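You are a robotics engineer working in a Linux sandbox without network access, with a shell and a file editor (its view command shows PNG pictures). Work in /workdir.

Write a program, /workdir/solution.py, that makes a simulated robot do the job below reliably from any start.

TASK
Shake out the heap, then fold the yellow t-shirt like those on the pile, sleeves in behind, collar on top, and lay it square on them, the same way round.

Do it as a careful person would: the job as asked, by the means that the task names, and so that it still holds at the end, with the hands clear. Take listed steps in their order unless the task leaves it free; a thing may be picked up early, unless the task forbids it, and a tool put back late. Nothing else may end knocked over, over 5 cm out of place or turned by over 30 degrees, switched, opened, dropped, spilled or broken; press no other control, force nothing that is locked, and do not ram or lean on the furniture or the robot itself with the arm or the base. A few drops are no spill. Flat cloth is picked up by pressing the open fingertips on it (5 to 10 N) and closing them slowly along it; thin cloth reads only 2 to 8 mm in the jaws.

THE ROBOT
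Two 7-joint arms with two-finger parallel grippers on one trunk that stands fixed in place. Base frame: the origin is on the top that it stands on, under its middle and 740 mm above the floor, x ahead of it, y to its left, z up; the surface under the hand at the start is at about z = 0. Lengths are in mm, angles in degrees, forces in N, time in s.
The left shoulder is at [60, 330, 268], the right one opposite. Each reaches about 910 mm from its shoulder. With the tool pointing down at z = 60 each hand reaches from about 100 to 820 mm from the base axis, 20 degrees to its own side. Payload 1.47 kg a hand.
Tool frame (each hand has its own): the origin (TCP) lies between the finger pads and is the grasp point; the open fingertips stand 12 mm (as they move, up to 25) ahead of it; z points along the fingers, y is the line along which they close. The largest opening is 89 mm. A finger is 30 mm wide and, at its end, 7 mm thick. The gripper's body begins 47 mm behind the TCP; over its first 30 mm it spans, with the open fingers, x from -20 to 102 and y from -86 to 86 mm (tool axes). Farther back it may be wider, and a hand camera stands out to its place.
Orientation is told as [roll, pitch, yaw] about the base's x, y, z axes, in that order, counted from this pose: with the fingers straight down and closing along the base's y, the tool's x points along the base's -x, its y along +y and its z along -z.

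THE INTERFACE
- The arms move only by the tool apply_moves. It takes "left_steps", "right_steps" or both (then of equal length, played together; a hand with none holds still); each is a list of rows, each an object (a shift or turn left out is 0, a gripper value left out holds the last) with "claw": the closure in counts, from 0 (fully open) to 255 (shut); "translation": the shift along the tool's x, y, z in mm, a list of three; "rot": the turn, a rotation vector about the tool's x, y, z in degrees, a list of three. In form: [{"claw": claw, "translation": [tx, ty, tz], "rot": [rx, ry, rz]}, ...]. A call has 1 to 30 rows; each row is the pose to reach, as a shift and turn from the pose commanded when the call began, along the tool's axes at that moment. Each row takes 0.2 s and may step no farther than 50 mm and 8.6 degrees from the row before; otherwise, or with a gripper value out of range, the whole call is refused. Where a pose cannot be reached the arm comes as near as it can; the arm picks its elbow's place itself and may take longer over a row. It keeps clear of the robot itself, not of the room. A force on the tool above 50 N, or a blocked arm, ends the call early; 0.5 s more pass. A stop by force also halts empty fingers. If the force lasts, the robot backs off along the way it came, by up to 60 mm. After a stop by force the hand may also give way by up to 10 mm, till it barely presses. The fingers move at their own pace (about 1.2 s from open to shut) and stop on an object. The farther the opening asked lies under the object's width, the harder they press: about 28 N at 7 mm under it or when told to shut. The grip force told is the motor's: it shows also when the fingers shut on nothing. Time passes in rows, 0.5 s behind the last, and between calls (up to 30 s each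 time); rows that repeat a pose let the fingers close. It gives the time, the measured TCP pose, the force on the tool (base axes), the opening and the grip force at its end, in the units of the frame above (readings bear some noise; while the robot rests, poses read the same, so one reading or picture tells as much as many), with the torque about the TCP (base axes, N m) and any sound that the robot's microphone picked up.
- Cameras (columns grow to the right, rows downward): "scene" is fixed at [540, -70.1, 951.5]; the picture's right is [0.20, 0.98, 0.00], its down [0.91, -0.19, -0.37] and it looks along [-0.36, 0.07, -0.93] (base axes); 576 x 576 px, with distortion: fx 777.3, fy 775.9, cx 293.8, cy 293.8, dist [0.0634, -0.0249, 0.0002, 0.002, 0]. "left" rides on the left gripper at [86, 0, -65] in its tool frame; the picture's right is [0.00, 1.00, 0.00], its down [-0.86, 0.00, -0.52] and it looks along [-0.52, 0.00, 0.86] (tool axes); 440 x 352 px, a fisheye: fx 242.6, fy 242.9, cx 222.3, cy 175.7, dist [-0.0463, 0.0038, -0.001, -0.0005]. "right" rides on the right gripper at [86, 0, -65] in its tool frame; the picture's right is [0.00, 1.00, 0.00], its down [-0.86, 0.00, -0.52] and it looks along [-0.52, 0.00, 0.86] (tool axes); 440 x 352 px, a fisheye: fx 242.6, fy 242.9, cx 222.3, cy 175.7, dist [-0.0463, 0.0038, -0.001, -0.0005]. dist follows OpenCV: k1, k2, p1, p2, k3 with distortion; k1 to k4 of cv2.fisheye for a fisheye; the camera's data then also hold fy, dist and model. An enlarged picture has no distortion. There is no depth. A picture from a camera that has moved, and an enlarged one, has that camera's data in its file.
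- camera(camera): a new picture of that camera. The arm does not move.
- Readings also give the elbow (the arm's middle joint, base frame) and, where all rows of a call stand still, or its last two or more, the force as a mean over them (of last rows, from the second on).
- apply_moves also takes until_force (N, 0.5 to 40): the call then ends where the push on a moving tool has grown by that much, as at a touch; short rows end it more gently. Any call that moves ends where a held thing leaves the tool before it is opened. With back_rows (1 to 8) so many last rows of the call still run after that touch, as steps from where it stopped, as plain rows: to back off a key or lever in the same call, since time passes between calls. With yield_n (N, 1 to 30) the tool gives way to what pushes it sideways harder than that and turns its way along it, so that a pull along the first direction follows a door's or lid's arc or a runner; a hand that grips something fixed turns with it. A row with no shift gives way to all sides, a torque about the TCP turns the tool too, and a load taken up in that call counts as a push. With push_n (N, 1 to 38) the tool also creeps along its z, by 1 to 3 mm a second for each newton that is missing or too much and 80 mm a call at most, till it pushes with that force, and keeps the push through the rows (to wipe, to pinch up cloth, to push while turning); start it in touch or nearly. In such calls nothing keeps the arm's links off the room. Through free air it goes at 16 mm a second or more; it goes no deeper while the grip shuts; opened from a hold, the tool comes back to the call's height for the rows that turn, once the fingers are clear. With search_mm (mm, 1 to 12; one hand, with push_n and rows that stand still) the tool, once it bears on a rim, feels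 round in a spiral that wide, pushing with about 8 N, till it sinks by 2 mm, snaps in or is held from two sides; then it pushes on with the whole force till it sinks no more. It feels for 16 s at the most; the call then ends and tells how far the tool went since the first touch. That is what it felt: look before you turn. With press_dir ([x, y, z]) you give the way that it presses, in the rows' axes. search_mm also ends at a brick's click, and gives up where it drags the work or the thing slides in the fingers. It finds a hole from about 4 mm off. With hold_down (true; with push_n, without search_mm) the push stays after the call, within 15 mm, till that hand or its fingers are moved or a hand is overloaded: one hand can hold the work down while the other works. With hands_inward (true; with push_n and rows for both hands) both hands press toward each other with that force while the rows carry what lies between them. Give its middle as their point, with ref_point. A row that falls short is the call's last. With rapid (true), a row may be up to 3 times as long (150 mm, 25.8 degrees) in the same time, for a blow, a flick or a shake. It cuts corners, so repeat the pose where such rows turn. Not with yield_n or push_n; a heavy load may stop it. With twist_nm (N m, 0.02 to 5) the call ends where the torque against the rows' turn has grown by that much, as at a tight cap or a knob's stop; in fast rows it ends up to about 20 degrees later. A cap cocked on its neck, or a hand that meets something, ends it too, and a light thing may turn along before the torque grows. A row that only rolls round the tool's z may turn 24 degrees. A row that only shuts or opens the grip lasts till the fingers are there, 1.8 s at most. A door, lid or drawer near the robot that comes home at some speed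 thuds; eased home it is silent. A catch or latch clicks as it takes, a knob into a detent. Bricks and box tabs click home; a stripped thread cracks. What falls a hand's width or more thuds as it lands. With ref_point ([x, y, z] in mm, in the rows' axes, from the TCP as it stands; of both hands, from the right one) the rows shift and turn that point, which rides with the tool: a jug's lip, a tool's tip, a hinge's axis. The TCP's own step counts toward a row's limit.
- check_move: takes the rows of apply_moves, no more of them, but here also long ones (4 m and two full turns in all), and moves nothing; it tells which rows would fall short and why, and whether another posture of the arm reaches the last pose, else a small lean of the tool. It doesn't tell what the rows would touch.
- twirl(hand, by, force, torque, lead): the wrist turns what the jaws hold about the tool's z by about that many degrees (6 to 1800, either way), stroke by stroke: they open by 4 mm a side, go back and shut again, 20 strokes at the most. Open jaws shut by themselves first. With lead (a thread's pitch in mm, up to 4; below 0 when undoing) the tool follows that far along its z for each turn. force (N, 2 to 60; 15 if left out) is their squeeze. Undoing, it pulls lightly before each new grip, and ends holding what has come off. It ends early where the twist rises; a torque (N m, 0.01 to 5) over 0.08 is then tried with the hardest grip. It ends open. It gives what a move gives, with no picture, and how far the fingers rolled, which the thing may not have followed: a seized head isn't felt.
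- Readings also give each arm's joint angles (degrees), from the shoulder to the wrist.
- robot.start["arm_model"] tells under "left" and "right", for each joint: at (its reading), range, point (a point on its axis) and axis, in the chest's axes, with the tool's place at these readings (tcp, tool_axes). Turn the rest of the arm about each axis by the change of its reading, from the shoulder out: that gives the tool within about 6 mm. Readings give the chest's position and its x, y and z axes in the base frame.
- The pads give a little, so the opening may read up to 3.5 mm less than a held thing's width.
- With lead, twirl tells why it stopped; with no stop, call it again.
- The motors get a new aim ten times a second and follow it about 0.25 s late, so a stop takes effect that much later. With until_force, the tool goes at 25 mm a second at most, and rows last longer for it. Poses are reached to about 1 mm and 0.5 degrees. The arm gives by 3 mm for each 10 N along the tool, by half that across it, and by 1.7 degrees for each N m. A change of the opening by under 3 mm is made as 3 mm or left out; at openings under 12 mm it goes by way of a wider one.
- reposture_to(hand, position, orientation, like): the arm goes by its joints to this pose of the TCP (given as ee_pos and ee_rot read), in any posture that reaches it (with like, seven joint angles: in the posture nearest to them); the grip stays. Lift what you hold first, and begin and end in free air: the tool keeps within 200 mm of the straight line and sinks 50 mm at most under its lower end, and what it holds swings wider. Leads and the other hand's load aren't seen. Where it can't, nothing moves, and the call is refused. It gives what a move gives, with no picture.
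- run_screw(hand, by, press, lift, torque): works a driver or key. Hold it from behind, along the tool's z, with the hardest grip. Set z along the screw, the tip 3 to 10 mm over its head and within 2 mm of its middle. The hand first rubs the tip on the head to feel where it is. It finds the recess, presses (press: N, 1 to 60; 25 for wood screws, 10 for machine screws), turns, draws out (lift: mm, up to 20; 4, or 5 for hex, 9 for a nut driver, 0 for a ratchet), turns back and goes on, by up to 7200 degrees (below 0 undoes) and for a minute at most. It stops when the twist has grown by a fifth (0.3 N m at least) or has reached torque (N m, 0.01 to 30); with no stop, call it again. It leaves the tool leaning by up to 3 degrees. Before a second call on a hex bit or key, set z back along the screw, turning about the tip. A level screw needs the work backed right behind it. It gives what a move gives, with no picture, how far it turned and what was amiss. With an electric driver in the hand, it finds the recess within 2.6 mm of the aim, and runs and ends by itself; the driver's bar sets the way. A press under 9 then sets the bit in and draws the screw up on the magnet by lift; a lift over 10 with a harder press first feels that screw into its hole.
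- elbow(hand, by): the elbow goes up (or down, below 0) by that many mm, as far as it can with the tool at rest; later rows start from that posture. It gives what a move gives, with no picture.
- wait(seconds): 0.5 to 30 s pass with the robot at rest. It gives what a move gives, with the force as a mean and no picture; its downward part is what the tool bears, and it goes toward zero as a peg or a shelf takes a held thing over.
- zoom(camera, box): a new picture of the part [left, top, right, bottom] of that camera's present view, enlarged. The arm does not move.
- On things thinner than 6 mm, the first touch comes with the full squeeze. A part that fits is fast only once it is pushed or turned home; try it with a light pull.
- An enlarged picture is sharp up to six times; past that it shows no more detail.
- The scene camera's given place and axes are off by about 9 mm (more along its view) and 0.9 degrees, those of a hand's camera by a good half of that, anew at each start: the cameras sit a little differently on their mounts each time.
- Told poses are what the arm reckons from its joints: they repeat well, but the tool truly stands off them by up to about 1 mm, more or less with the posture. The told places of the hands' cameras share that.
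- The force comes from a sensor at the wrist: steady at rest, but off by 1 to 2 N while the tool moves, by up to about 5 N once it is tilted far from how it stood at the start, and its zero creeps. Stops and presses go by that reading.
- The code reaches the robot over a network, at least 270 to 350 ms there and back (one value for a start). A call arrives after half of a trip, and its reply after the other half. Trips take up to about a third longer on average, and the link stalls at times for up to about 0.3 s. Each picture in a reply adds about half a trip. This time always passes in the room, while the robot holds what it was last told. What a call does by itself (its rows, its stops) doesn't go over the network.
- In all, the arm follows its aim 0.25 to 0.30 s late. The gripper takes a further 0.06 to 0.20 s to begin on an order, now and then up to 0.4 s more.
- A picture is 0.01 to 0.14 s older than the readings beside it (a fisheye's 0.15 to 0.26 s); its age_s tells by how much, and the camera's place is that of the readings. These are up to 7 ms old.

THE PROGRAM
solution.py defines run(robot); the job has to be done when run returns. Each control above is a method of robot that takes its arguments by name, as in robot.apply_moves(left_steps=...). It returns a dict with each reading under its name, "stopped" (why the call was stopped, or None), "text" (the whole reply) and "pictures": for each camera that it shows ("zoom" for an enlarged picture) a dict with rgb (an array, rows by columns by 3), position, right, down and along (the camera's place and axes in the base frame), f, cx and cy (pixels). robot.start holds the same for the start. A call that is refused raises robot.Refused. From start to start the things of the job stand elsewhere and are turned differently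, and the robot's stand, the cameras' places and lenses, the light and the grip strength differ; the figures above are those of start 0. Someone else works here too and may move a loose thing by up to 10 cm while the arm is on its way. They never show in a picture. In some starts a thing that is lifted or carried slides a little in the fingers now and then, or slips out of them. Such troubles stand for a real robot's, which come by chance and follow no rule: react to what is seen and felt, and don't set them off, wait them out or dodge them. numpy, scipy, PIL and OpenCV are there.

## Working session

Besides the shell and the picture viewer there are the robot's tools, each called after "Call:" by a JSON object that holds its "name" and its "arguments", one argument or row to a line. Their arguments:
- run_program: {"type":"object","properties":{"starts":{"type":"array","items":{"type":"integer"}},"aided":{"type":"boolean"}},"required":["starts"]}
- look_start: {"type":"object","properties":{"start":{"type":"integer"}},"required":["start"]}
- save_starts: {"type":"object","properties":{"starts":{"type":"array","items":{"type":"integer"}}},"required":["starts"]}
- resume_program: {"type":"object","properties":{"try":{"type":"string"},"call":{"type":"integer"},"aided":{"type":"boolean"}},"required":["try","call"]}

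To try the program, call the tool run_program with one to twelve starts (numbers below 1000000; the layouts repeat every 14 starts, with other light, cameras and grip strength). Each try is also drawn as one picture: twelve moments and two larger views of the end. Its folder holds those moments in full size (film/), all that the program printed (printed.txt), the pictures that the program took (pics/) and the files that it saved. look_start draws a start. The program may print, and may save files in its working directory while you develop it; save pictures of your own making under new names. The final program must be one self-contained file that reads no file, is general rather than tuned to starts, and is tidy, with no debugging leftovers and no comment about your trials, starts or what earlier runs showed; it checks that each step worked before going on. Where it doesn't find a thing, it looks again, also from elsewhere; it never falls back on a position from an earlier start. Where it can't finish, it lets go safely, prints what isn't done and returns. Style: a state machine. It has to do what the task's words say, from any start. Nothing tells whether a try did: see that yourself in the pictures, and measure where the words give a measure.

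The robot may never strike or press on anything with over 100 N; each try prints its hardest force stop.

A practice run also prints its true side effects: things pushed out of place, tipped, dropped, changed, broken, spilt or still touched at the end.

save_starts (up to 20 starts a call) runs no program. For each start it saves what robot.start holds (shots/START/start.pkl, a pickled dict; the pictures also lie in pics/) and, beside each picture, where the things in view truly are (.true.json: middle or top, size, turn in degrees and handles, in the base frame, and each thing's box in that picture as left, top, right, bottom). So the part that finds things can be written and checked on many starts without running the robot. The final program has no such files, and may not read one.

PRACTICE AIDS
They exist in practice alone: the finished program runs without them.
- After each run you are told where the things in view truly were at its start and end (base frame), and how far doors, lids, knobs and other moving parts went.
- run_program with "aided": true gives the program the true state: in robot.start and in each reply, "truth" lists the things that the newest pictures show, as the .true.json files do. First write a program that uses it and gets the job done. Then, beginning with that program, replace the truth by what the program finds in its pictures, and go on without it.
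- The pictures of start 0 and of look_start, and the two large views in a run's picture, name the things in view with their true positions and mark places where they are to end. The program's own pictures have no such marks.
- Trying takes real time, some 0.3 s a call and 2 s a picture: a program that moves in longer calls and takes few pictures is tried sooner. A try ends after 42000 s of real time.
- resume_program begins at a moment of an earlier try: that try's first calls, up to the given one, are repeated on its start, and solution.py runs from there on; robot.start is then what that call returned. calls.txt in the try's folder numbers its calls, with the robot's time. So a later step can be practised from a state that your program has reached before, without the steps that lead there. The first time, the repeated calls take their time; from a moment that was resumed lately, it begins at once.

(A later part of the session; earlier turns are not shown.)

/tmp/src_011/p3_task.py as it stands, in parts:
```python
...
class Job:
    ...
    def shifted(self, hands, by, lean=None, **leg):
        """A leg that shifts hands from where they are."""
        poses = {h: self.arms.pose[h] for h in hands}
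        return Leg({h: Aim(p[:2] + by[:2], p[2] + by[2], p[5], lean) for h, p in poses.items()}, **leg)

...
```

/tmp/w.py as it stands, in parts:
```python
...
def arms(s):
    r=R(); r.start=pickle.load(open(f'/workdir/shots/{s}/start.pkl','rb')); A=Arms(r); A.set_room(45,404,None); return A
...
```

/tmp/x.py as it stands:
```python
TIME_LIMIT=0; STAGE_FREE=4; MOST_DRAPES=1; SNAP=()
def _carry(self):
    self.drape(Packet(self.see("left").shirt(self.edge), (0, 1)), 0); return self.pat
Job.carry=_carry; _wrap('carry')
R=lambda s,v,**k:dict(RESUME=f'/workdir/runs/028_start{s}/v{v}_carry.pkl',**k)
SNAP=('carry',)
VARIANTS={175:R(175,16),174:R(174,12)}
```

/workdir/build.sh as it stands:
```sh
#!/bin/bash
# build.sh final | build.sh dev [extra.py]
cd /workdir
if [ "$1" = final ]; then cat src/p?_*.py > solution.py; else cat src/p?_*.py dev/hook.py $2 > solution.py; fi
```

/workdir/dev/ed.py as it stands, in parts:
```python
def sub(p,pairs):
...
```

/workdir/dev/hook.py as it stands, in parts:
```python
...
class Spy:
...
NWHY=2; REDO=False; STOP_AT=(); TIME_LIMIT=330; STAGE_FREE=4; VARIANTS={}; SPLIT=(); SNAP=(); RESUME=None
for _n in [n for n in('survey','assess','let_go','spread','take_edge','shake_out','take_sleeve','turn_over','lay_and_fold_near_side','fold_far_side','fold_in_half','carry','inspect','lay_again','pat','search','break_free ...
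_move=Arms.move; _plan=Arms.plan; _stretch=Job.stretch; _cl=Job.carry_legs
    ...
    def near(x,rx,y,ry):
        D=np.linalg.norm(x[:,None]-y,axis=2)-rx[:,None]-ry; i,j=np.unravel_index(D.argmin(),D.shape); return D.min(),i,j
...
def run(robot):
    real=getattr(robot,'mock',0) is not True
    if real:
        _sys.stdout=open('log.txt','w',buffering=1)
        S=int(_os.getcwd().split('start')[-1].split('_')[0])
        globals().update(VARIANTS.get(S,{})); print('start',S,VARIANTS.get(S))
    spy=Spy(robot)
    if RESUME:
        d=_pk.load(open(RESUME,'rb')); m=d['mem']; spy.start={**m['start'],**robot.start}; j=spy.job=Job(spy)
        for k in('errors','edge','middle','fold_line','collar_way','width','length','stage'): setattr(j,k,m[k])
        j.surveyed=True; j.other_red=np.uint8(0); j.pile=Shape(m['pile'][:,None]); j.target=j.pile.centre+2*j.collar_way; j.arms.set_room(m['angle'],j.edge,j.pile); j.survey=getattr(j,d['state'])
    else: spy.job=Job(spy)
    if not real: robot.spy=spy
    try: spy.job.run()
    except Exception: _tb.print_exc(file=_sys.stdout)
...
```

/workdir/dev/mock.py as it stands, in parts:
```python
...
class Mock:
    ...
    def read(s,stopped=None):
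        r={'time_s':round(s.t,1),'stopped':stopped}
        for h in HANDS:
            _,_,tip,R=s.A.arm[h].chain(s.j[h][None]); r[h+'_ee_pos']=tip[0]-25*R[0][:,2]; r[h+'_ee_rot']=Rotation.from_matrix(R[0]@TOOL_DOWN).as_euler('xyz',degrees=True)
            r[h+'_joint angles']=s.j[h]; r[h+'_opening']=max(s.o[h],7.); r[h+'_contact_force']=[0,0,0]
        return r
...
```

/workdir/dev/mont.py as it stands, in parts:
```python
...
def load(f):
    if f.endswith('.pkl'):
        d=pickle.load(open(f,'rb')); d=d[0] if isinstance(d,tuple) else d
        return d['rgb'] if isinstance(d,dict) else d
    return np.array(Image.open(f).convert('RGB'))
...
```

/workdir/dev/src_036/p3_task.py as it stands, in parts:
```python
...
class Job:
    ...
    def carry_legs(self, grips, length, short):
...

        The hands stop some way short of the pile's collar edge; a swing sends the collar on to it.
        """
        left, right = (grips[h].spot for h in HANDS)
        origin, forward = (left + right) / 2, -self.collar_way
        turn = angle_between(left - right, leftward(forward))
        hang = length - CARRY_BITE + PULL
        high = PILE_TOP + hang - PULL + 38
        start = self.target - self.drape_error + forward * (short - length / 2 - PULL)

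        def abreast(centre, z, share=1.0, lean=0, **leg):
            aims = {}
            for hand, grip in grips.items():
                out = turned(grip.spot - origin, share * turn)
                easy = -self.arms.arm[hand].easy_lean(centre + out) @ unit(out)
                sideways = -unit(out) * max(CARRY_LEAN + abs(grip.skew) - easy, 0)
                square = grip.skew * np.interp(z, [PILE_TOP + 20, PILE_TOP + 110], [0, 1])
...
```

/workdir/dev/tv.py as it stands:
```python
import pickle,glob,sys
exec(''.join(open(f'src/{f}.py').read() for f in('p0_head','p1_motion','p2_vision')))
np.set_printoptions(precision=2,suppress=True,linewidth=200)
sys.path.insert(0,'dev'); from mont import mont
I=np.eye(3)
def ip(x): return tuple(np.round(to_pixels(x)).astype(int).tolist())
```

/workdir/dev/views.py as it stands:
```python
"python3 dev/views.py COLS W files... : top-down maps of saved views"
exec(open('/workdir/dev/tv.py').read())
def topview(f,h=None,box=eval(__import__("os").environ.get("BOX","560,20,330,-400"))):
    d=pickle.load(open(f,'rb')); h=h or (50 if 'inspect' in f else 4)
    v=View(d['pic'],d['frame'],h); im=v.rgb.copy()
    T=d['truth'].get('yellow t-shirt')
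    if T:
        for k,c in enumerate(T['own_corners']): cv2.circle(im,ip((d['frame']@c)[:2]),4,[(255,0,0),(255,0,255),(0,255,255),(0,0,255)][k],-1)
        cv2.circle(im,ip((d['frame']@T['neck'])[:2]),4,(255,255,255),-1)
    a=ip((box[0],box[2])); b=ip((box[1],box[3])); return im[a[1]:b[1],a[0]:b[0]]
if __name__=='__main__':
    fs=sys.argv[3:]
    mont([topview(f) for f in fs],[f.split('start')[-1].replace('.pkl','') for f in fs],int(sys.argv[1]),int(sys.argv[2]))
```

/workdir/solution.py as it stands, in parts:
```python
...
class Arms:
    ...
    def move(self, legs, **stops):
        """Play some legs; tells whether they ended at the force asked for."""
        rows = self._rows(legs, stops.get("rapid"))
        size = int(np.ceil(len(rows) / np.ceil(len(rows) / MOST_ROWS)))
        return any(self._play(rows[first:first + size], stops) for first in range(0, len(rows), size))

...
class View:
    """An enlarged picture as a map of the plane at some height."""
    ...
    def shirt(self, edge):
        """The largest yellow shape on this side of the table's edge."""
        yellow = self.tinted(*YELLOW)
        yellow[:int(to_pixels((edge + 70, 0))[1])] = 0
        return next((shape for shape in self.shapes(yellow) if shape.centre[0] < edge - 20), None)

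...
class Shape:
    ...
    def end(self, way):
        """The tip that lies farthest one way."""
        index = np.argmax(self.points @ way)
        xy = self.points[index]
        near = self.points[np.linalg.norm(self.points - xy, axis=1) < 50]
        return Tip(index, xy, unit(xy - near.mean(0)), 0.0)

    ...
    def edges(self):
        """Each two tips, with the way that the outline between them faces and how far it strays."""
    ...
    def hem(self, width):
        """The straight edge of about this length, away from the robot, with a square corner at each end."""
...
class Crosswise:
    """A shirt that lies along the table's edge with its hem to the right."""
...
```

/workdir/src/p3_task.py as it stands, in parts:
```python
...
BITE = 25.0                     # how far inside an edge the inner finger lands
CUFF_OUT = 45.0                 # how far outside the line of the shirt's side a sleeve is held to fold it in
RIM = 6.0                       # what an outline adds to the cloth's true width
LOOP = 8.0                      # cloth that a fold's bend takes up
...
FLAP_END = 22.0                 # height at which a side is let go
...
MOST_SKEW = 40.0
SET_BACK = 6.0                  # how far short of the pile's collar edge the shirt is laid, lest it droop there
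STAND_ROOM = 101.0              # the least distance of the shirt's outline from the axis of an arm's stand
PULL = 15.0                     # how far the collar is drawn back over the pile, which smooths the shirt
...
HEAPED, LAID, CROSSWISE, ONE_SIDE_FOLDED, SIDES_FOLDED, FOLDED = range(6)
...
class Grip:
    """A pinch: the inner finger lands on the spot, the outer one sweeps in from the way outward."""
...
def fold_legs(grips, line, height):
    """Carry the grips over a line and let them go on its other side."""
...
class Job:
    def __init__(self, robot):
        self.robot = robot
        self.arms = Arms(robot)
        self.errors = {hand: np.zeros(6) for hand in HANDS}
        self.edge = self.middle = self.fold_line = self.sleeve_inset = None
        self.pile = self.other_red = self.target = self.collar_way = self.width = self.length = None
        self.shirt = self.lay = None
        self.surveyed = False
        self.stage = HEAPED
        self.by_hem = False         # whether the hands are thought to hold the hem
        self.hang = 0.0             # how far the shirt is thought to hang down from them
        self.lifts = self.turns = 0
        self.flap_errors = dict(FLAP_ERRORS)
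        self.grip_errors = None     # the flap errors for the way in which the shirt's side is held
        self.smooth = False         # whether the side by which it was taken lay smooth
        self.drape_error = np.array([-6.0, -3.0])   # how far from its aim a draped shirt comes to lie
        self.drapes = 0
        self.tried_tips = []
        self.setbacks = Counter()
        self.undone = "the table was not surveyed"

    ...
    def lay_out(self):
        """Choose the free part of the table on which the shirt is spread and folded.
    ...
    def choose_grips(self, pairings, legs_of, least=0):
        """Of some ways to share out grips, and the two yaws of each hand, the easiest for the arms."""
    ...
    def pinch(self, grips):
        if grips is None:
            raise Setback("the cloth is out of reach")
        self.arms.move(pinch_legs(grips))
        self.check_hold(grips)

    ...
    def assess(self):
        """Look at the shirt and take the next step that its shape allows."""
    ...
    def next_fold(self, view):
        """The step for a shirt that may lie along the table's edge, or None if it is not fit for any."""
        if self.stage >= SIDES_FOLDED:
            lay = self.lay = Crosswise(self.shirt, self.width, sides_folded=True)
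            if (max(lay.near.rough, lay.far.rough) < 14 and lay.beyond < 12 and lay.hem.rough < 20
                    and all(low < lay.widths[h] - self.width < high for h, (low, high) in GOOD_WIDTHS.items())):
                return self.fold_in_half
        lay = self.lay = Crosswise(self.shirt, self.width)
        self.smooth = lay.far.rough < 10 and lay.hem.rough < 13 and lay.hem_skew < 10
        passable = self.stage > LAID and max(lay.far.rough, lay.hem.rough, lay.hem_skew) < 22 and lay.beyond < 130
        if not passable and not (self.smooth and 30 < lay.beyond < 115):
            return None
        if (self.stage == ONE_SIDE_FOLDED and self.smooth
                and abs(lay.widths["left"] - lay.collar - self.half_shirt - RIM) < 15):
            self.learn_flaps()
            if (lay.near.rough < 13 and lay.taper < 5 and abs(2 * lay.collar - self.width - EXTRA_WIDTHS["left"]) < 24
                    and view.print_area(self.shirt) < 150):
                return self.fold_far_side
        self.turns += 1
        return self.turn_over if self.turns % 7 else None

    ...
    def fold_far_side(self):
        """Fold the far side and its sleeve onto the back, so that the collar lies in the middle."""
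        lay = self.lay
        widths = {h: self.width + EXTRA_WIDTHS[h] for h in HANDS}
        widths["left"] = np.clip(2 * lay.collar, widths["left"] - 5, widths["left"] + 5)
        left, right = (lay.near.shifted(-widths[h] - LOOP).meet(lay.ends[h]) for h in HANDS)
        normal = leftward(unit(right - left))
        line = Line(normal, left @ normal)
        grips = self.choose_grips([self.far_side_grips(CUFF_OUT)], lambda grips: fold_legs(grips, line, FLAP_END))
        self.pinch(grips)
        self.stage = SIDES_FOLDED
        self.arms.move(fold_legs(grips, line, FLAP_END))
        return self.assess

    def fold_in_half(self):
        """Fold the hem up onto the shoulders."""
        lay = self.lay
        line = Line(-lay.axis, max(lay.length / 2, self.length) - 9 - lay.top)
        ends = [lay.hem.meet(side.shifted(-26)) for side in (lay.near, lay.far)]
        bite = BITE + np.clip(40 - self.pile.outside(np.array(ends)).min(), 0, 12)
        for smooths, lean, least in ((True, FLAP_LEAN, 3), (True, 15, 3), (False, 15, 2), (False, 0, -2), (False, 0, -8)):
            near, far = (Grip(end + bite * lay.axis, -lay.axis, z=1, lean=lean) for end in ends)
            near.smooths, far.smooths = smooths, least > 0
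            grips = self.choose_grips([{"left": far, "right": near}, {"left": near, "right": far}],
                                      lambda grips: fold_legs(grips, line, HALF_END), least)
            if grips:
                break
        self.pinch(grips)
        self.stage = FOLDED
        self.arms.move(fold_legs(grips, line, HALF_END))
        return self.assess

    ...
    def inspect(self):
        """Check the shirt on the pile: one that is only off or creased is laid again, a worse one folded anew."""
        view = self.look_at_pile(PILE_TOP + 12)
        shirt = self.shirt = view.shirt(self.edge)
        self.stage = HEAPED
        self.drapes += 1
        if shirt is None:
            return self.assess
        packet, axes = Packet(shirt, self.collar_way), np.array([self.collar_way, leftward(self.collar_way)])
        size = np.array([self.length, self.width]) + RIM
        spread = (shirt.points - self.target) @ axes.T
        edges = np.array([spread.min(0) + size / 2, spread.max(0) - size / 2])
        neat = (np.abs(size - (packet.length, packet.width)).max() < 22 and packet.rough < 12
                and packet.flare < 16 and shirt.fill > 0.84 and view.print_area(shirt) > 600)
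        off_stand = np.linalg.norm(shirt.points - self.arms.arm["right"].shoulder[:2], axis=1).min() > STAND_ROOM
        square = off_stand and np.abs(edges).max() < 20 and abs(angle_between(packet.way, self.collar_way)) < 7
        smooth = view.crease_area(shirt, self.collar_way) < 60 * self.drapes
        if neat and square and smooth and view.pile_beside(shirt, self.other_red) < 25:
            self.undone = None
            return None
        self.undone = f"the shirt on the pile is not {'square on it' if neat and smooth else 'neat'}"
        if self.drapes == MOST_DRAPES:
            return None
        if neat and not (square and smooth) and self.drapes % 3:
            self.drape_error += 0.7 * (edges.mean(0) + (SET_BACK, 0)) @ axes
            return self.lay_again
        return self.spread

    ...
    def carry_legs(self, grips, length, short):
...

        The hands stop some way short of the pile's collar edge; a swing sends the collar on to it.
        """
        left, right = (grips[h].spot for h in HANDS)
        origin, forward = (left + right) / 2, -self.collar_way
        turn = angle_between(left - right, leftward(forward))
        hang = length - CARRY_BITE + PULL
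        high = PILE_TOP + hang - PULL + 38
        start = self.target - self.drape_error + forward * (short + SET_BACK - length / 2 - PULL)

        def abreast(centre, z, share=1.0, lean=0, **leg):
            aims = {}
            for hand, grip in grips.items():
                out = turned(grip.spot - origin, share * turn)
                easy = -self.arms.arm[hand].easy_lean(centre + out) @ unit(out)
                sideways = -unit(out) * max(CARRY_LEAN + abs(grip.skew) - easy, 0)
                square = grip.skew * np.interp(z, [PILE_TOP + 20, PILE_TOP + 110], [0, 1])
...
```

```bash
cd /workdir && python3 - <<'E'
exec(open('dev/ed.py').read())
sub('p3_task.py',[
("""SET_BACK = 6.0                  # how far short of the pile's collar edge the shirt is laid, lest it droop there
""",""),
("forward * (short + SET_BACK - length / 2 - PULL)","forward * (short - length / 2 - PULL)"),
("0.7 * (edges.mean(0) + (SET_BACK, 0)) @ axes","0.7 * (edges.mean(0) + (0 if off_stand else 10, 0)) @ axes"),
("""        lay = self.lay = Crosswise(self.shirt, self.width)
""","""        lay = self.lay = Crosswise(self.shirt, self.width)
        if self.stage == SIDES_FOLDED and self.tucks < 2 and 12 < lay.beyond < 90 and lay.widths["right"] < self.width + 6:
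            return self.fold_cuff
"""),
("self.lifts = self.turns = 0\n        self.flap","self.lifts = self.turns = self.tucks = 0\n        self.flap"),
("""        self.stage = SIDES_FOLDED
""","""        self.stage, self.tucks = SIDES_FOLDED, 0
"""),
("""    def fold_in_half(self):
""","""    def fold_cuff(self):
        \"\"\"Fold the end of the far sleeve, which still sticks out, across the back.\"\"\"
        lay = self.lay
        self.tucks += 1
        tip = self.shirt.end(lay.far.normal)
        outside = max(lay.beyond - BITE, 11)
        line = lay.far.shifted((outside - CUFF_IN) / 2)
        grip = Grip(tip.xy - (lay.beyond - outside) * lay.out, lay.out, loop=0)
        grips = self.choose_grips([{"left": grip}], lambda grips: fold_legs(grips, line, FLAP_END))
        self.pinch(grips)
        self.arms.move(fold_legs(grips, line, FLAP_END))
        return self.assess

    def fold_in_half(self):
"""),
("RIM = 6.0                       # what an outline","CUFF_IN = 90.0                  # and how far inside the folded side its cuff is let go\nRIM = 6.0                       # what an outline"),
])
sub('/workdir/dev/hook.py',[("j.survey=getattr(j,d['state'])","j.lay_out(); j.survey=getattr(j,d['state'])"),("'fold_in_half','carry'","'fold_in_half','fold_cuff','carry'")])
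E
./build.sh dev; cat > /tmp/cw.py <<'E'
import sys,pickle
exec(open('/workdir/solution.py').read())
for f in sys.argv[1:]:
    d=pickle.load(open(f,'rb')); s=View(d['pic'],d['frame'],4).shirt(d['edge']); l=Crosswise(s,d['mem']['width'])
    print(f,d['call'],'w %.0f %.0f len %.0f hemskew %.1f taper %.1f rough %.0f/%.0f/%.0f beyond %.0f'%(*l.widths.values(),l.length,l.hem_skew,l.taper,l.near.rough,l.far.rough,l.hem.rough,l.beyond))
E
python3 /tmp/cw.py runs/036_start238/v32_assess.pkl runs/036_start252/v16_assess.pkl runs/036_start266/v{11,12,23,33}_assess.pkl runs/036_start233/v08_assess.pkl runs/036_start231/v0{8,9}_assess.pkl; grep -A6 "== fold_far" runs/036_start{266,233,231}/log.txt | cut -c1-190 | grep -E "grips|t="; sed -n '60,75p' runs/036_start233/calls.txt | cut -c1-100
```

```text
runs/036_start238/v32_assess.pkl 257 w 205 237 len 486 hemskew 1.7 taper 4.6 rough 5/1/3 beyond 44
runs/036_start252/v16_assess.pkl 132 w 206 233 len 482 hemskew 1.0 taper 3.7 rough 6/1/2 beyond 30
runs/036_start266/v11_assess.pkl 78 w 287 302 len 483 hemskew 0.7 taper 2.2 rough 7/1/1 beyond 30
runs/036_start266/v12_assess.pkl 86 w 216 249 len 485 hemskew 3.9 taper 4.7 rough 5/1/2 beyond 27
runs/036_start266/v23_assess.pkl 162 w 204 228 len 482 hemskew 1.5 taper 3.4 rough 5/1/2 beyond 55
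runs/036_start266/v33_assess.pkl 248 w 216 231 len 483 hemskew 2.1 taper 2.1 rough 3/2/2 beyond 8
runs/036_start233/v08_assess.pkl 60 w 281 295 len 484 hemskew 0.3 taper 2.0 rough 7/1/1 beyond 80
runs/036_start231/v08_assess.pkl 67 w 272 304 len 487 hemskew 0.2 taper 4.5 rough 7/2/1 beyond 57
runs/036_start231/v09_assess.pkl 72 w 205 240 len 482 hemskew 0.2 taper 4.9 rough 8/3/3 beyond 2
runs/036_start266/log.txt-   grips {'l': ([395.0, -10.0], -4, 0), 'r': ([341.0, -384.0], 86, 0)} u 3
runs/036_start266/log.txt-   #79 t=232.8 [1909] apply l [271, 224, 219] F[0, 0, 0] o42.2 r [558, -44, 192] F[0, 0, 0] o43.3  
runs/036_start266/log.txt-   #80 t=237.9 [1941] apply l [292, 274, 28] F[1, 0, 5] o3.0 r [514, -32, 28] F[0, 1, 4] o3.7  
runs/036_start266/log.txt-   #81 t=243.8 [2000] apply l [208, 191, 144] F[0, 0, 0] o40.7 r [420, -106, 143] F[0, 0, 1] o40.3  
runs/036_start266/log.txt-   grips {'l': ([394.0, -8.0], -6, 0), 'r': ([325.0, -386.0], 84, 0)} u -1
runs/036_start266/log.txt-   #157 t=496.8 [3788] apply l [269, 228, 215] F[1, 0, -1] o42.2 r [548, -54, 188] F[0, 0, 1] o42.5  
runs/036_start266/log.txt-   #158 t=501.4 [3812] apply l [289, 275, 28] F[1, 2, 6] o4.1 r [503, -45, 27] F[0, 0, 5] o3.3  
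runs/036_start266/log.txt-   #159 t=507.6 [3874] apply l [218, 207, 145] F[0, 0, 0] o40.3 r [428, -107, 143] F[0, -1, 1] o40.3  
runs/036_start266/log.txt-   grips {'l': ([395.0, 2.0], 179, 0), 'r': ([343.0, -362.0], 89, 0)} u 17
runs/036_start266/log.txt-   #244 t=839.8 [5795] apply l [286, 284, 28] F[0, 3, 7] o3.0 r [503, -14, 27] F[0, 0, 6] o3.3  
runs/036_start266/log.txt-   #245 t=845.8 [5858] apply l [179, 183, 143] F[0, 0, 0] o40.3 r [414, -92, 142] F[0, -1, 1] o40.0  
runs/036_start233/log.txt-   grips {'l': ([483.0, 142.0], 180, 0), 'r': ([419.0, -219.0], 270, 0)} u 42
runs/036_start233/log.txt-   #61 t=195.1 [1674] apply l [484, 145, 27] F[0, 1, 6] o4.9 r [420, -216, 26] F[1, 0, 3] o3.2  
runs/036_start233/log.txt-   #62 t=200.2 [1739] apply l [307, 148, 142] F[1, 0, 0] o40.5 r [310, -212, 144] F[0, 0, -1] o40.5  
runs/036_start231/log.txt-   grips {'l': ([446.0, 127.0], 177, 0), 'r': ([373.0, -237.0], 267, 0)} u 31
runs/036_start231/log.txt-   #68 t=231.3 [1923] apply l [448, 132, 27] F[0, -1, 4] o3.3 r [376, -236, 27] F[1, -1, 5] o4.0  
runs/036_start231/log.txt-   #69 t=236.6 [2021] apply l [294, 139, 142] F[0, 0, 0] o39.9 r [290, -233, 142] F[0, 0, 0] o39.9  
runs/036_start231/log.txt-   grips {'l': ([446.0, 136.0], 181, 0), 'r': ([382.0, -220.0], 271, 0)} u 39
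runs/036_start231/log.txt-   #180 t=657.0 [4999] apply l [446, 141, 27] F[0, -1, 3] o3.3 r [387, -217, 27] F[1, 0, 6] o2.6  
runs/036_start231/log.txt-   #181 t=662.4 [5041] apply l [274, 143, 142] F[0, 0, 0] o40.3 r [280, -216, 141] F[0, 0, 0] o40.9  
60 187.6 s zoom
61 195.1 s apply_moves
62 200.2 s apply_moves
63 203.7 s apply_moves
64 205.1 s reposture_to
65 205.4 s zoom
66 213.6 s apply_moves
67 220.6 s apply_moves
68 226.8 s apply_moves
69 227.2 s zoom
70 231.2 s apply_moves
71 231.6 s zoom
72 235.6 s apply_moves
73 235.9 s zoom
74 244.4 s apply_moves
75 249.0 s apply_moves
```

```bash
cd /workdir && cat > dev/xr6.py <<'E'
TIME_LIMIT=0; STAGE_FREE=3; STOP_AT=('turn_over','take_edge','spread','fold_in_half')
R=lambda s,v,**k:dict(RESUME=f'/workdir/runs/036_start{s}/v{v}_assess.pkl',**k)
_sg=Job.sleeve_grip; SG={}
def sg(self,*a):
    g=_sg(self,*a); return g and replace(g,**SG)
Job.sleeve_grip=sg
E
(cat dev/xr6.py; echo "VARIANTS={233:R(233,'08',CUFF_OUT=0,SG=dict(twist=0,loop=25)),266:R(266,'11',SG=dict(twist=0,loop=25))}") > /tmp/x.py; ./build.sh dev /tmp/x.py
```

```text
(no output)
```

Call:
{"name": "resume_program", "arguments": {
  "try": "036_start233",
  "call": 59,
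  "aided": true
}}

```text
start 233: the program ran to its end; ended at 219 s after 10 calls; force stops 0; side effects: none; picture: runs/039_start233/film.png
truly, at the start (base frame, mm): yellow t-shirt middle [305.0, -163.0, 30.0], its own corners (two of the hem, then the upper outer ends) [[384.0, -176.0, 2.0], [313.0, -133.0, 4.0], [308.0, -76.0, 1.0], [369.0, -246.0, 1.0]], the middle of its top edge [204.0, -148.0, 9.0], 18% lying open; folded red t-shirt middle [279.0, -434.0, 31.0], turned 91.0 degrees; folded grey t-shirt middle [282.0, -438.0, 10.0], turned 89.0 degrees; black thumb nut middle [372.0, -577.0, 7.0], turned 0.0 degrees; black thumb nut middle [432.0, -577.0, 7.0], turned 0.0 degrees; jaw cover middle [358.0, -730.0, 21.0], turned 90.0 degrees; burnt element middle [402.0, -730.0, 19.0], turned 90.0 degrees; new element middle [446.0, -730.0, 19.0], turned 90.0 degrees
truly, at the end (base frame, mm): yellow t-shirt middle [267.0, 16.0, 8.0], its own corners (two of the hem, then the upper outer ends) [[341.0, -236.0, 10.0], [244.0, -234.0, 15.0], [210.0, 148.0, 5.0], [311.0, 154.0, 38.0]], the middle of its top edge [259.0, 232.0, 2.0], 58% lying open; folded red t-shirt middle [279.0, -434.0, 31.0], turned 91.0 degrees; black thumb nut middle [432.0, -577.0, 7.0], turned 0.0 degrees; folded grey t-shirt middle [282.0, -438.0, 10.0], turned 89.0 degrees; black thumb nut middle [372.0, -577.0, 7.0], turned 0.0 degrees
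truly, parts that move: spare sealer arm turns from 0 (shut) to 115 (open) degrees: 115 at the start, 115 to 115 on the way, 115 at the end
```

```bash
cd /workdir; grep -v "plan worst" runs/039_start233/log.txt | cut -c1-190; BOX=520,60,380,-330 python3 dev/views.py 3 520 runs/039_start233/v0*.pkl
```

```text
start 233 {'RESUME': '/workdir/runs/036_start233/v08_assess.pkl', 'CUFF_OUT': 0, 'SG': {'twist': 0, 'loop': 25}}
== assess
   #1 t=189.1 [1] apply l [287, -12, 467] F[1, 0, 1] o88.8 r [477, -391, 355] F[0, 0, -1] o88.3  
   #2 pic v01_assess ([[442, -236, 2], [240, -233, 16], [207, 150, 5], [524, 146, -14]], [258.0, 233.0, 2.0], 0.79, 42.0)
   shape 3 142227 [334.5   0.5] [375. 489.] fill 0.78 print 0 [0.28, 0.29, 0.37, 0.37]
   cross w 281 295 len 484 hemskew 0.2 taper 2.0 rough 7/1/1 beyond 81 ang 0.6 near 154 collar 111 line 175 errs [-2, 3]
== fold_far_side
   grips {'l': ([440.0, 167.0], 181, 0), 'r': ([419.0, -219.0], 91, 0)} u -1
   #3 t=196.5 [22] apply l [440, 170, 27] F[0, 0, 4] o2.7 r [422, -215, 26] F[1, 1, 3] o3.2  
   #4 t=200.6 [48] apply l [336, 172, 143] F[0, 0, 0] o40.8 r [315, -215, 142] F[0, 0, 0] o40.0  
== assess
   #5 t=204.1 [51] apply l [287, -13, 467] F[1, 0, 1] o88.8 r [477, -392, 355] F[0, 0, 0] o88.8  
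   #6 pic v02_assess ([[347, -236, 20], [244, -234, 15], [210, 148, 5], [419, 158, 2]], [259.0, 232.0, 2.0], 0.61, 42.0)
   shape 4 109465 [285.1  -1.2] [490.7 275.1] fill 0.81 print 0 [0.28, 0.28, 0.31, 0.36]
   cross w 216 257 len 484 hemskew 0.2 taper 5.7 rough 8/37/4 beyond 23 ang -0.6 near 157 collar 111 line 175 errs [-2, 3]
== fold_cuff
   grips {'l': ([405.0, 136.0], 269, 0)} 
   #7 t=210.4 [72] apply l [406, 139, 27] F[1, 0, 5] o2.7 r [477, -391, 355] F[0, 0, 0] o88.8  
   #8 t=214.7 [101] apply l [271, 141, 142] F[1, 0, 0] o40.5 r [477, -391, 355] F[0, 0, 0] o88.8  
== assess
   #9 t=218.1 [103] apply l [287, -13, 466] F[1, 0, 0] o88.8 r [477, -391, 355] F[0, 0, 0] o88.8  
   #10 pic v03_assess ([[341, -236, 10], [244, -234, 15], [210, 148, 5], [311, 154, 38]], [259.0, 232.0, 2.0], 0.58, 42.0)
   shape 4 105025 [269.2  -0.8] [241.3 488. ] fill 0.89 print 0 [0.28, 0.28, 0.36, 0.36]
   cross w 227 225 len 485 hemskew 4.2 taper 0.2 rough 8/15/2 beyond 7 ang 2.7 near 157 collar 111 line 175 errs [-2, 3]
== turn_over
Not done: dev stop.
```

View /tmp/m0.png

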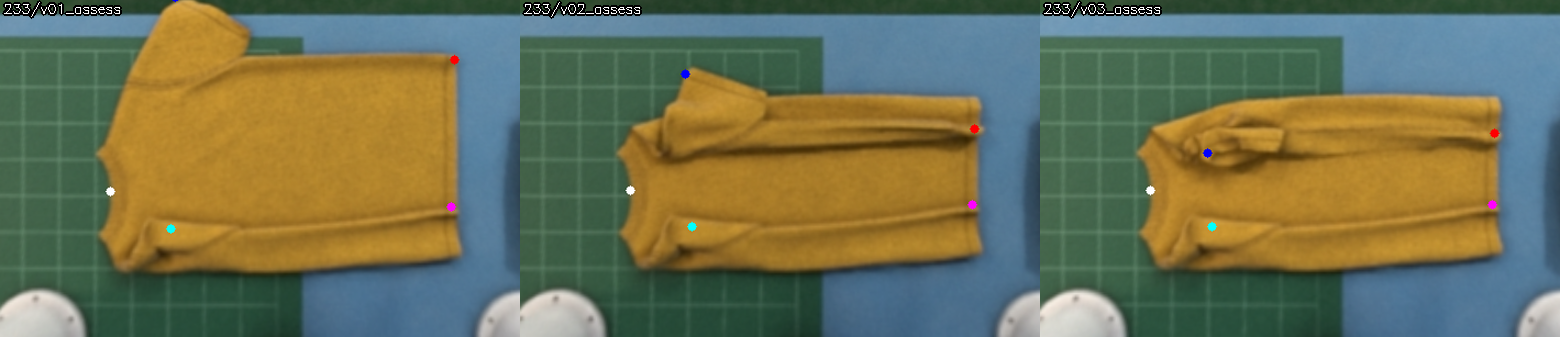

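```bash
cd /workdir && (cat dev/xr6.py; echo "VARIANTS={233:R(233,'08',CUFF_OUT=0,CUFF_IN=135,SG=dict(twist=0,loop=55),STOP_AT=('turn_over','take_edge','spread','lay_again'))}") > /tmp/x.py; ./build.sh dev /tmp/x.py
```

```text
(no output)
```

Call:
{"name": "resume_program", "arguments": {
  "try": "036_start233",
  "call": 59,
  "aided": true
}}

```text
start 233: the program ran to its end; ended at 205 s after 6 calls; force stops 0; side effects: none; picture: runs/040_start233/film.png
truly, at the start (base frame, mm): yellow t-shirt middle [305.0, -163.0, 30.0], its own corners (two of the hem, then the upper outer ends) [[384.0, -176.0, 2.0], [313.0, -133.0, 4.0], [308.0, -76.0, 1.0], [369.0, -246.0, 1.0]], the middle of its top edge [204.0, -148.0, 9.0], 18% lying open; folded red t-shirt middle [279.0, -434.0, 31.0], turned 91.0 degrees; folded grey t-shirt middle [282.0, -438.0, 10.0], turned 89.0 degrees; black thumb nut middle [372.0, -577.0, 7.0], turned 0.0 degrees; black thumb nut middle [432.0, -577.0, 7.0], turned 0.0 degrees; jaw cover middle [358.0, -730.0, 21.0], turned 90.0 degrees; burnt element middle [402.0, -730.0, 19.0], turned 90.0 degrees; new element middle [446.0, -730.0, 19.0], turned 90.0 degrees
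truly, at the end (base frame, mm): yellow t-shirt middle [277.0, 15.0, 7.0], its own corners (two of the hem, then the upper outer ends) [[349.0, -236.0, 14.0], [244.0, -234.0, 15.0], [211.0, 148.0, 5.0], [450.0, 151.0, 4.0]], the middle of its top edge [261.0, 232.0, 2.0], 64% lying open; folded red t-shirt middle [279.0, -434.0, 31.0], turned 91.0 degrees; black thumb nut middle [432.0, -577.0, 7.0], turned 0.0 degrees; folded grey t-shirt middle [282.0, -438.0, 10.0], turned 89.0 degrees; black thumb nut middle [372.0, -577.0, 7.0], turned 0.0 degrees
```

```bash
cd /workdir; cat > dev/last.sh <<'E'
#!/bin/bash
cd /workdir; d=$(ls -d runs/[0-9]* | tail -1); echo $d; grep -E "^==|pic v|cross|insp|grips|^[a-z_]+:|Error|stopped|!!|\?\?" $d/log.txt | grep -v "== assess" | cut -c1-190; BOX=${BOX:-520,60,380,-330} python3 dev/views.py ${1:-4} ${2:-400} $d/v*assess.pkl; cp /tmp/m0.png /tmp/m1.png
if ls $d/v*inspect.pkl >/dev/null 2>&1; then python3 dev/res.py $d; python3 -c "
import cv2,numpy as np
a,b=cv2.imread('/tmp/m1.png'),cv2.imread('/tmp/m0.png'); w=max(a.shape[1],b.shape[1]); p=lambda x:np.pad(x,((0,0),(0,w-x.shape[1]),(0,0))); cv2.imwrite('/tmp/m0.png',np.vstack([p(a),p(b)]))"; fi
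E
chmod +x dev/last.sh; dev/last.sh
```

```text
runs/040_start233
   #2 pic v01_assess ([[442, -236, 2], [240, -233, 16], [207, 150, 5], [524, 146, -14]], [258.0, 233.0, 2.0], 0.79, 42.0)
   cross w 281 295 len 484 hemskew 0.2 taper 2.0 rough 7/1/1 beyond 81 ang 0.6 near 154 collar 111 line 175 errs [-2, 3]
== fold_far_side
   grips {'l': ([440.0, 167.0], 181, 0), 'r': ([419.0, -219.0], 91, 0)} u -1
   #6 pic v02_assess ([[349, -236, 14], [244, -234, 15], [211, 148, 5], [450, 151, 4]], [261.0, 232.0, 2.0], 0.64, 42.0)
   cross w 218 283 len 485 hemskew 2.6 taper 9.2 rough 9/39/1 beyond 28 ang -2.8 near 158 collar 109 line 175 errs [-2, 3]
== turn_over
```

View /tmp/m0.png

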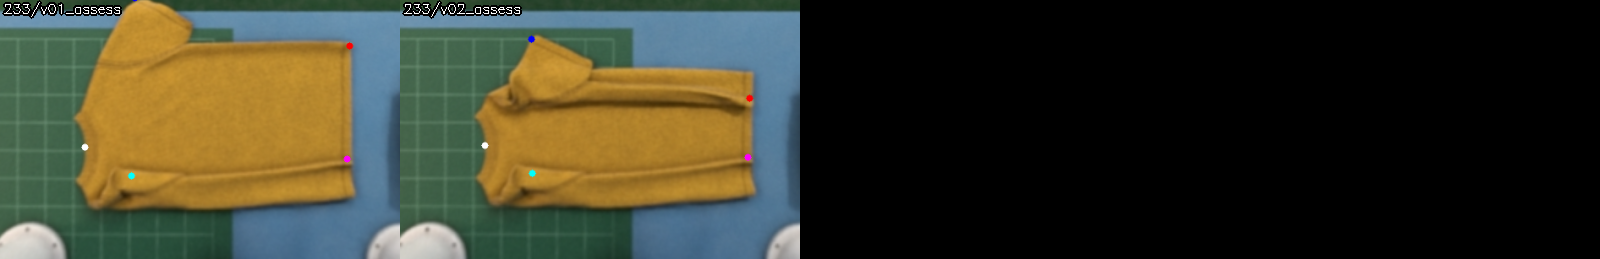

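```bash
cd /workdir && sed -i 's/lay.widths\["right"\] < self.width + 6/lay.widths["right"] < self.width + 15/' src/p3_task.py; ./build.sh dev /tmp/x.py; grep -A14 "== fold_far" runs/036_start233/log.txt | grep -E "cross|pic"
```

```text
   #65 pic v09_assess ([[312, -233, 13], [244, -230, 15], [208, 150, 5], [325, 112, 33]], [259.0, 233.0, 2.0], 0.54, 42.0)
   cross w 204 217 len 480 hemskew 1.2 taper 1.8 rough 8/2/2 beyond 2 ang 2.0 near 155 collar 113 line 175 errs [0, 2]
```

Call:
{"name": "resume_program", "arguments": {
  "try": "036_start233",
  "call": 59,
  "aided": true
}}

```text
start 233: the program ran to its end; ended at 219 s after 10 calls; force stops 0; side effects: none; picture: runs/041_start233/film.png
truly, at the start (base frame, mm): yellow t-shirt middle [305.0, -163.0, 30.0], its own corners (two of the hem, then the upper outer ends) [[384.0, -176.0, 2.0], [313.0, -133.0, 4.0], [308.0, -76.0, 1.0], [369.0, -246.0, 1.0]], the middle of its top edge [204.0, -148.0, 9.0], 18% lying open; folded red t-shirt middle [279.0, -434.0, 31.0], turned 91.0 degrees; folded grey t-shirt middle [282.0, -438.0, 10.0], turned 89.0 degrees; black thumb nut middle [372.0, -577.0, 7.0], turned 0.0 degrees; black thumb nut middle [432.0, -577.0, 7.0], turned 0.0 degrees; jaw cover middle [358.0, -730.0, 21.0], turned 90.0 degrees; burnt element middle [402.0, -730.0, 19.0], turned 90.0 degrees; new element middle [446.0, -730.0, 19.0], turned 90.0 degrees
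truly, at the end (base frame, mm): yellow t-shirt middle [263.0, 14.0, 8.0], its own corners (two of the hem, then the upper outer ends) [[333.0, -233.0, 16.0], [244.0, -234.0, 15.0], [209.0, 148.0, 5.0], [245.0, 127.0, 17.0]], the middle of its top edge [260.0, 232.0, 2.0], 56% lying open; folded red t-shirt middle [279.0, -434.0, 31.0], turned 91.0 degrees; black thumb nut middle [432.0, -577.0, 7.0], turned 0.0 degrees; folded grey t-shirt middle [282.0, -438.0, 10.0], turned 89.0 degrees; black thumb nut middle [372.0, -577.0, 7.0], turned 0.0 degrees
```

```bash
cd /workdir && dev/last.sh 3 520
```

```text
runs/041_start233
   #2 pic v01_assess ([[442, -236, 2], [240, -233, 16], [207, 150, 5], [524, 146, -14]], [258.0, 233.0, 2.0], 0.79, 42.0)
   cross w 281 295 len 484 hemskew 0.2 taper 2.0 rough 7/1/1 beyond 81 ang 0.6 near 154 collar 111 line 175 errs [-2, 3]
== fold_far_side
   grips {'l': ([440.0, 167.0], 181, 0), 'r': ([419.0, -219.0], 91, 0)} u -1
   #6 pic v02_assess ([[336, -235, 17], [244, -234, 15], [209, 148, 5], [454, 139, 4]], [260.0, 232.0, 2.0], 0.62, 42.0)
   cross w 206 283 len 484 hemskew 4.1 taper 10.9 rough 9/55/3 beyond 36 ang -3.2 near 157 collar 109 line 175 errs [-2, 3]
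== fold_cuff
   grips {'l': ([434.0, 121.0], 270, 0)} 
   #10 pic v03_assess ([[333, -233, 16], [244, -234, 15], [209, 148, 5], [245, 127, 17]], [260.0, 232.0, 2.0], 0.56, 57.0)
   cross w 231 205 len 487 hemskew 5.0 taper 3.6 rough 7/18/1 beyond 12 ang 4.8 near 156 collar 112 line 175 errs [-2, 3]
== turn_over
```

View /tmp/m0.png

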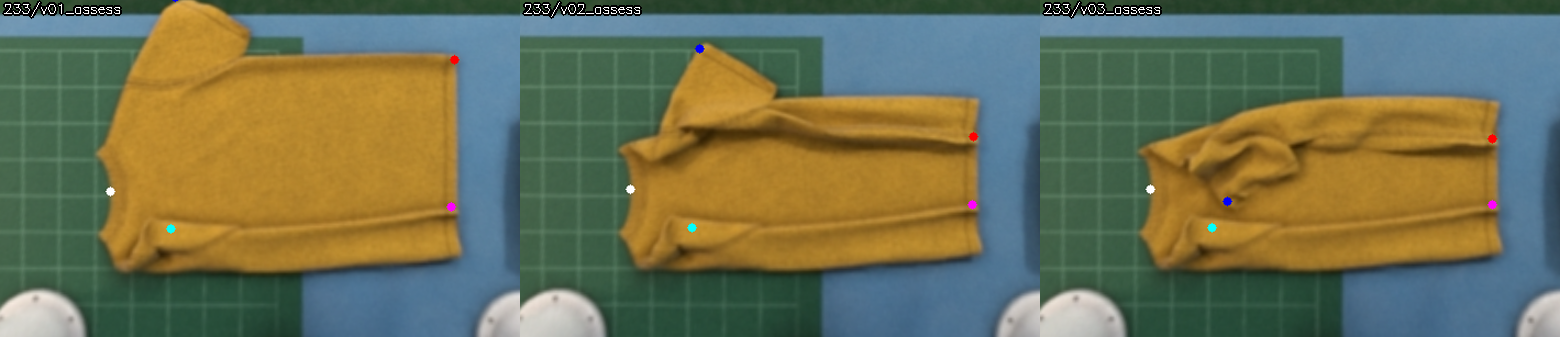

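```bash
cd /workdir && (cat dev/xr6.py; echo "VARIANTS={233:R(233,'08',CUFF_OUT=0,CUFF_IN=60,STOP_AT=('turn_over','take_edge','spread','lay_again'))}") > /tmp/x.py; ./build.sh dev /tmp/x.py
```

```text
(no output)
```

Call:
{"name": "resume_program", "arguments": {
  "try": "036_start233",
  "call": 59,
  "aided": true
}}

```text
start 233: the program ran to its end; ended at 299 s after 31 calls; force stops 0; side effects: none; picture: runs/042_start233/film.png
truly, at the start (base frame, mm): yellow t-shirt middle [305.0, -163.0, 30.0], its own corners (two of the hem, then the upper outer ends) [[384.0, -176.0, 2.0], [313.0, -133.0, 4.0], [308.0, -76.0, 1.0], [369.0, -246.0, 1.0]], the middle of its top edge [204.0, -148.0, 9.0], 18% lying open; folded red t-shirt middle [279.0, -434.0, 31.0], turned 91.0 degrees; folded grey t-shirt middle [282.0, -438.0, 10.0], turned 89.0 degrees; black thumb nut middle [372.0, -577.0, 7.0], turned 0.0 degrees; black thumb nut middle [432.0, -577.0, 7.0], turned 0.0 degrees; jaw cover middle [358.0, -730.0, 21.0], turned 90.0 degrees; burnt element middle [402.0, -730.0, 19.0], turned 90.0 degrees; new element middle [446.0, -730.0, 19.0], turned 90.0 degrees
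truly, at the end (base frame, mm): yellow t-shirt middle [285.0, -435.0, 54.0], its own corners (two of the hem, then the upper outer ends) [[192.0, -510.0, 51.0], [186.0, -366.0, 49.0], [237.0, -386.0, 70.0], [287.0, -489.0, 57.0]], the middle of its top edge [153.0, -436.0, 33.0], 31% lying open; folded red t-shirt middle [279.0, -434.0, 31.0], turned 91.0 degrees; folded grey t-shirt middle [282.0, -438.0, 10.0], turned 89.0 degrees; black thumb nut middle [372.0, -577.0, 7.0], turned 0.0 degrees; black thumb nut middle [432.0, -577.0, 7.0], turned 0.0 degrees; white sample pot middle [437.0, 595.0, 20.0], turned 90.0 degrees; red sample pot middle [352.0, 595.0, 20.0], turned 90.0 degrees
truly, parts that move: spare sealer arm turns from 0 (shut) to 115 (open) degrees: 115 at the start, 115 to 115 on the way, 115 at the end
```

```bash
cd /workdir && dev/last.sh 3 520
```

```text
runs/042_start233
   #2 pic v01_assess ([[442, -236, 2], [240, -233, 16], [207, 150, 5], [524, 146, -14]], [258.0, 233.0, 2.0], 0.79, 42.0)
   cross w 281 295 len 484 hemskew 0.2 taper 2.0 rough 7/1/1 beyond 81 ang 0.6 near 154 collar 111 line 175 errs [-2, 3]
== fold_far_side
   grips {'l': ([440.0, 167.0], 181, 0), 'r': ([419.0, -219.0], 91, 0)} u -1
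   #7 pic v02_assess ([[338, -225, 10], [255, -224, 15], [205, 152, 5], [416, 107, 21]], [252.0, 238.0, 2.0], 0.6, 41.0)
   cross w 217 257 len 479 hemskew 0.5 taper 5.7 rough 9/37/2 beyond 37 ang 1.5 near 157 collar 110 line 175 errs [-2, 3]
== fold_cuff
   grips {'l': ([409.0, 117.0], 270, 0)} 
   #11 pic v03_assess ([[338, -225, 11], [255, -224, 15], [205, 152, 5], [322, 114, 20]], [252.0, 238.0, 2.0], 0.58, 41.0)
   cross w 221 237 len 479 hemskew 2.0 taper 2.3 rough 7/11/2 beyond 6 ang 3.3 near 157 collar 111 line 175 errs [-2, 3]
== fold_in_half
   grips {'l': ([200.0, -206.0], 183, 0), 'r': ([368.0, -202.0], 183, 0)} 
   #16 pic v04_assess ([[311, 253, 5], [218, 246, 12], [205, 152, 4], [321, 115, 12]], [251.0, 239.0, 2.0], 0.3, 42.0)
== carry
   #18 pic v05_carry ([[311, 253, 5], [218, 246, 12], [205, 152, 4], [321, 115, 12]], [251.0, 239.0, 2.0], 0.3, 42.0)
   #20 pic v06_carry ([[311, 253, 5], [218, 246, 12], [205, 152, 4], [321, 115, 12]], [251.0, 239.0, 2.0], 0.3, 42.0)
   grips {'l': ([180.0, 45.0], 176, -6), 'r': ([357.0, 53.0], 182, 0)} 
== pat
== inspect
   #31 pic v07_inspect ([[192, -510, 51], [186, -366, 49], [237, -386, 70], [287, -489, 57]], [153.0, -436.0, 33.0], 0.31, 78.0)
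   insp size 246 237 rough 6 flare 7 fill 0.90 print 1757 edges fold 8 collar 5 sides -4 12 ang -1.9 red 3 crease 0 None
042_start233 size 246 237 rough 6 flare 7 fill 0.90 print 1757 edges fold 8 collar 5 sides -4 12 ang -1.9 red 3 crease 0 true box [-2.  5.] [ 2. -6.] top 78 hemsep 144 neck [  0. 126.]
```

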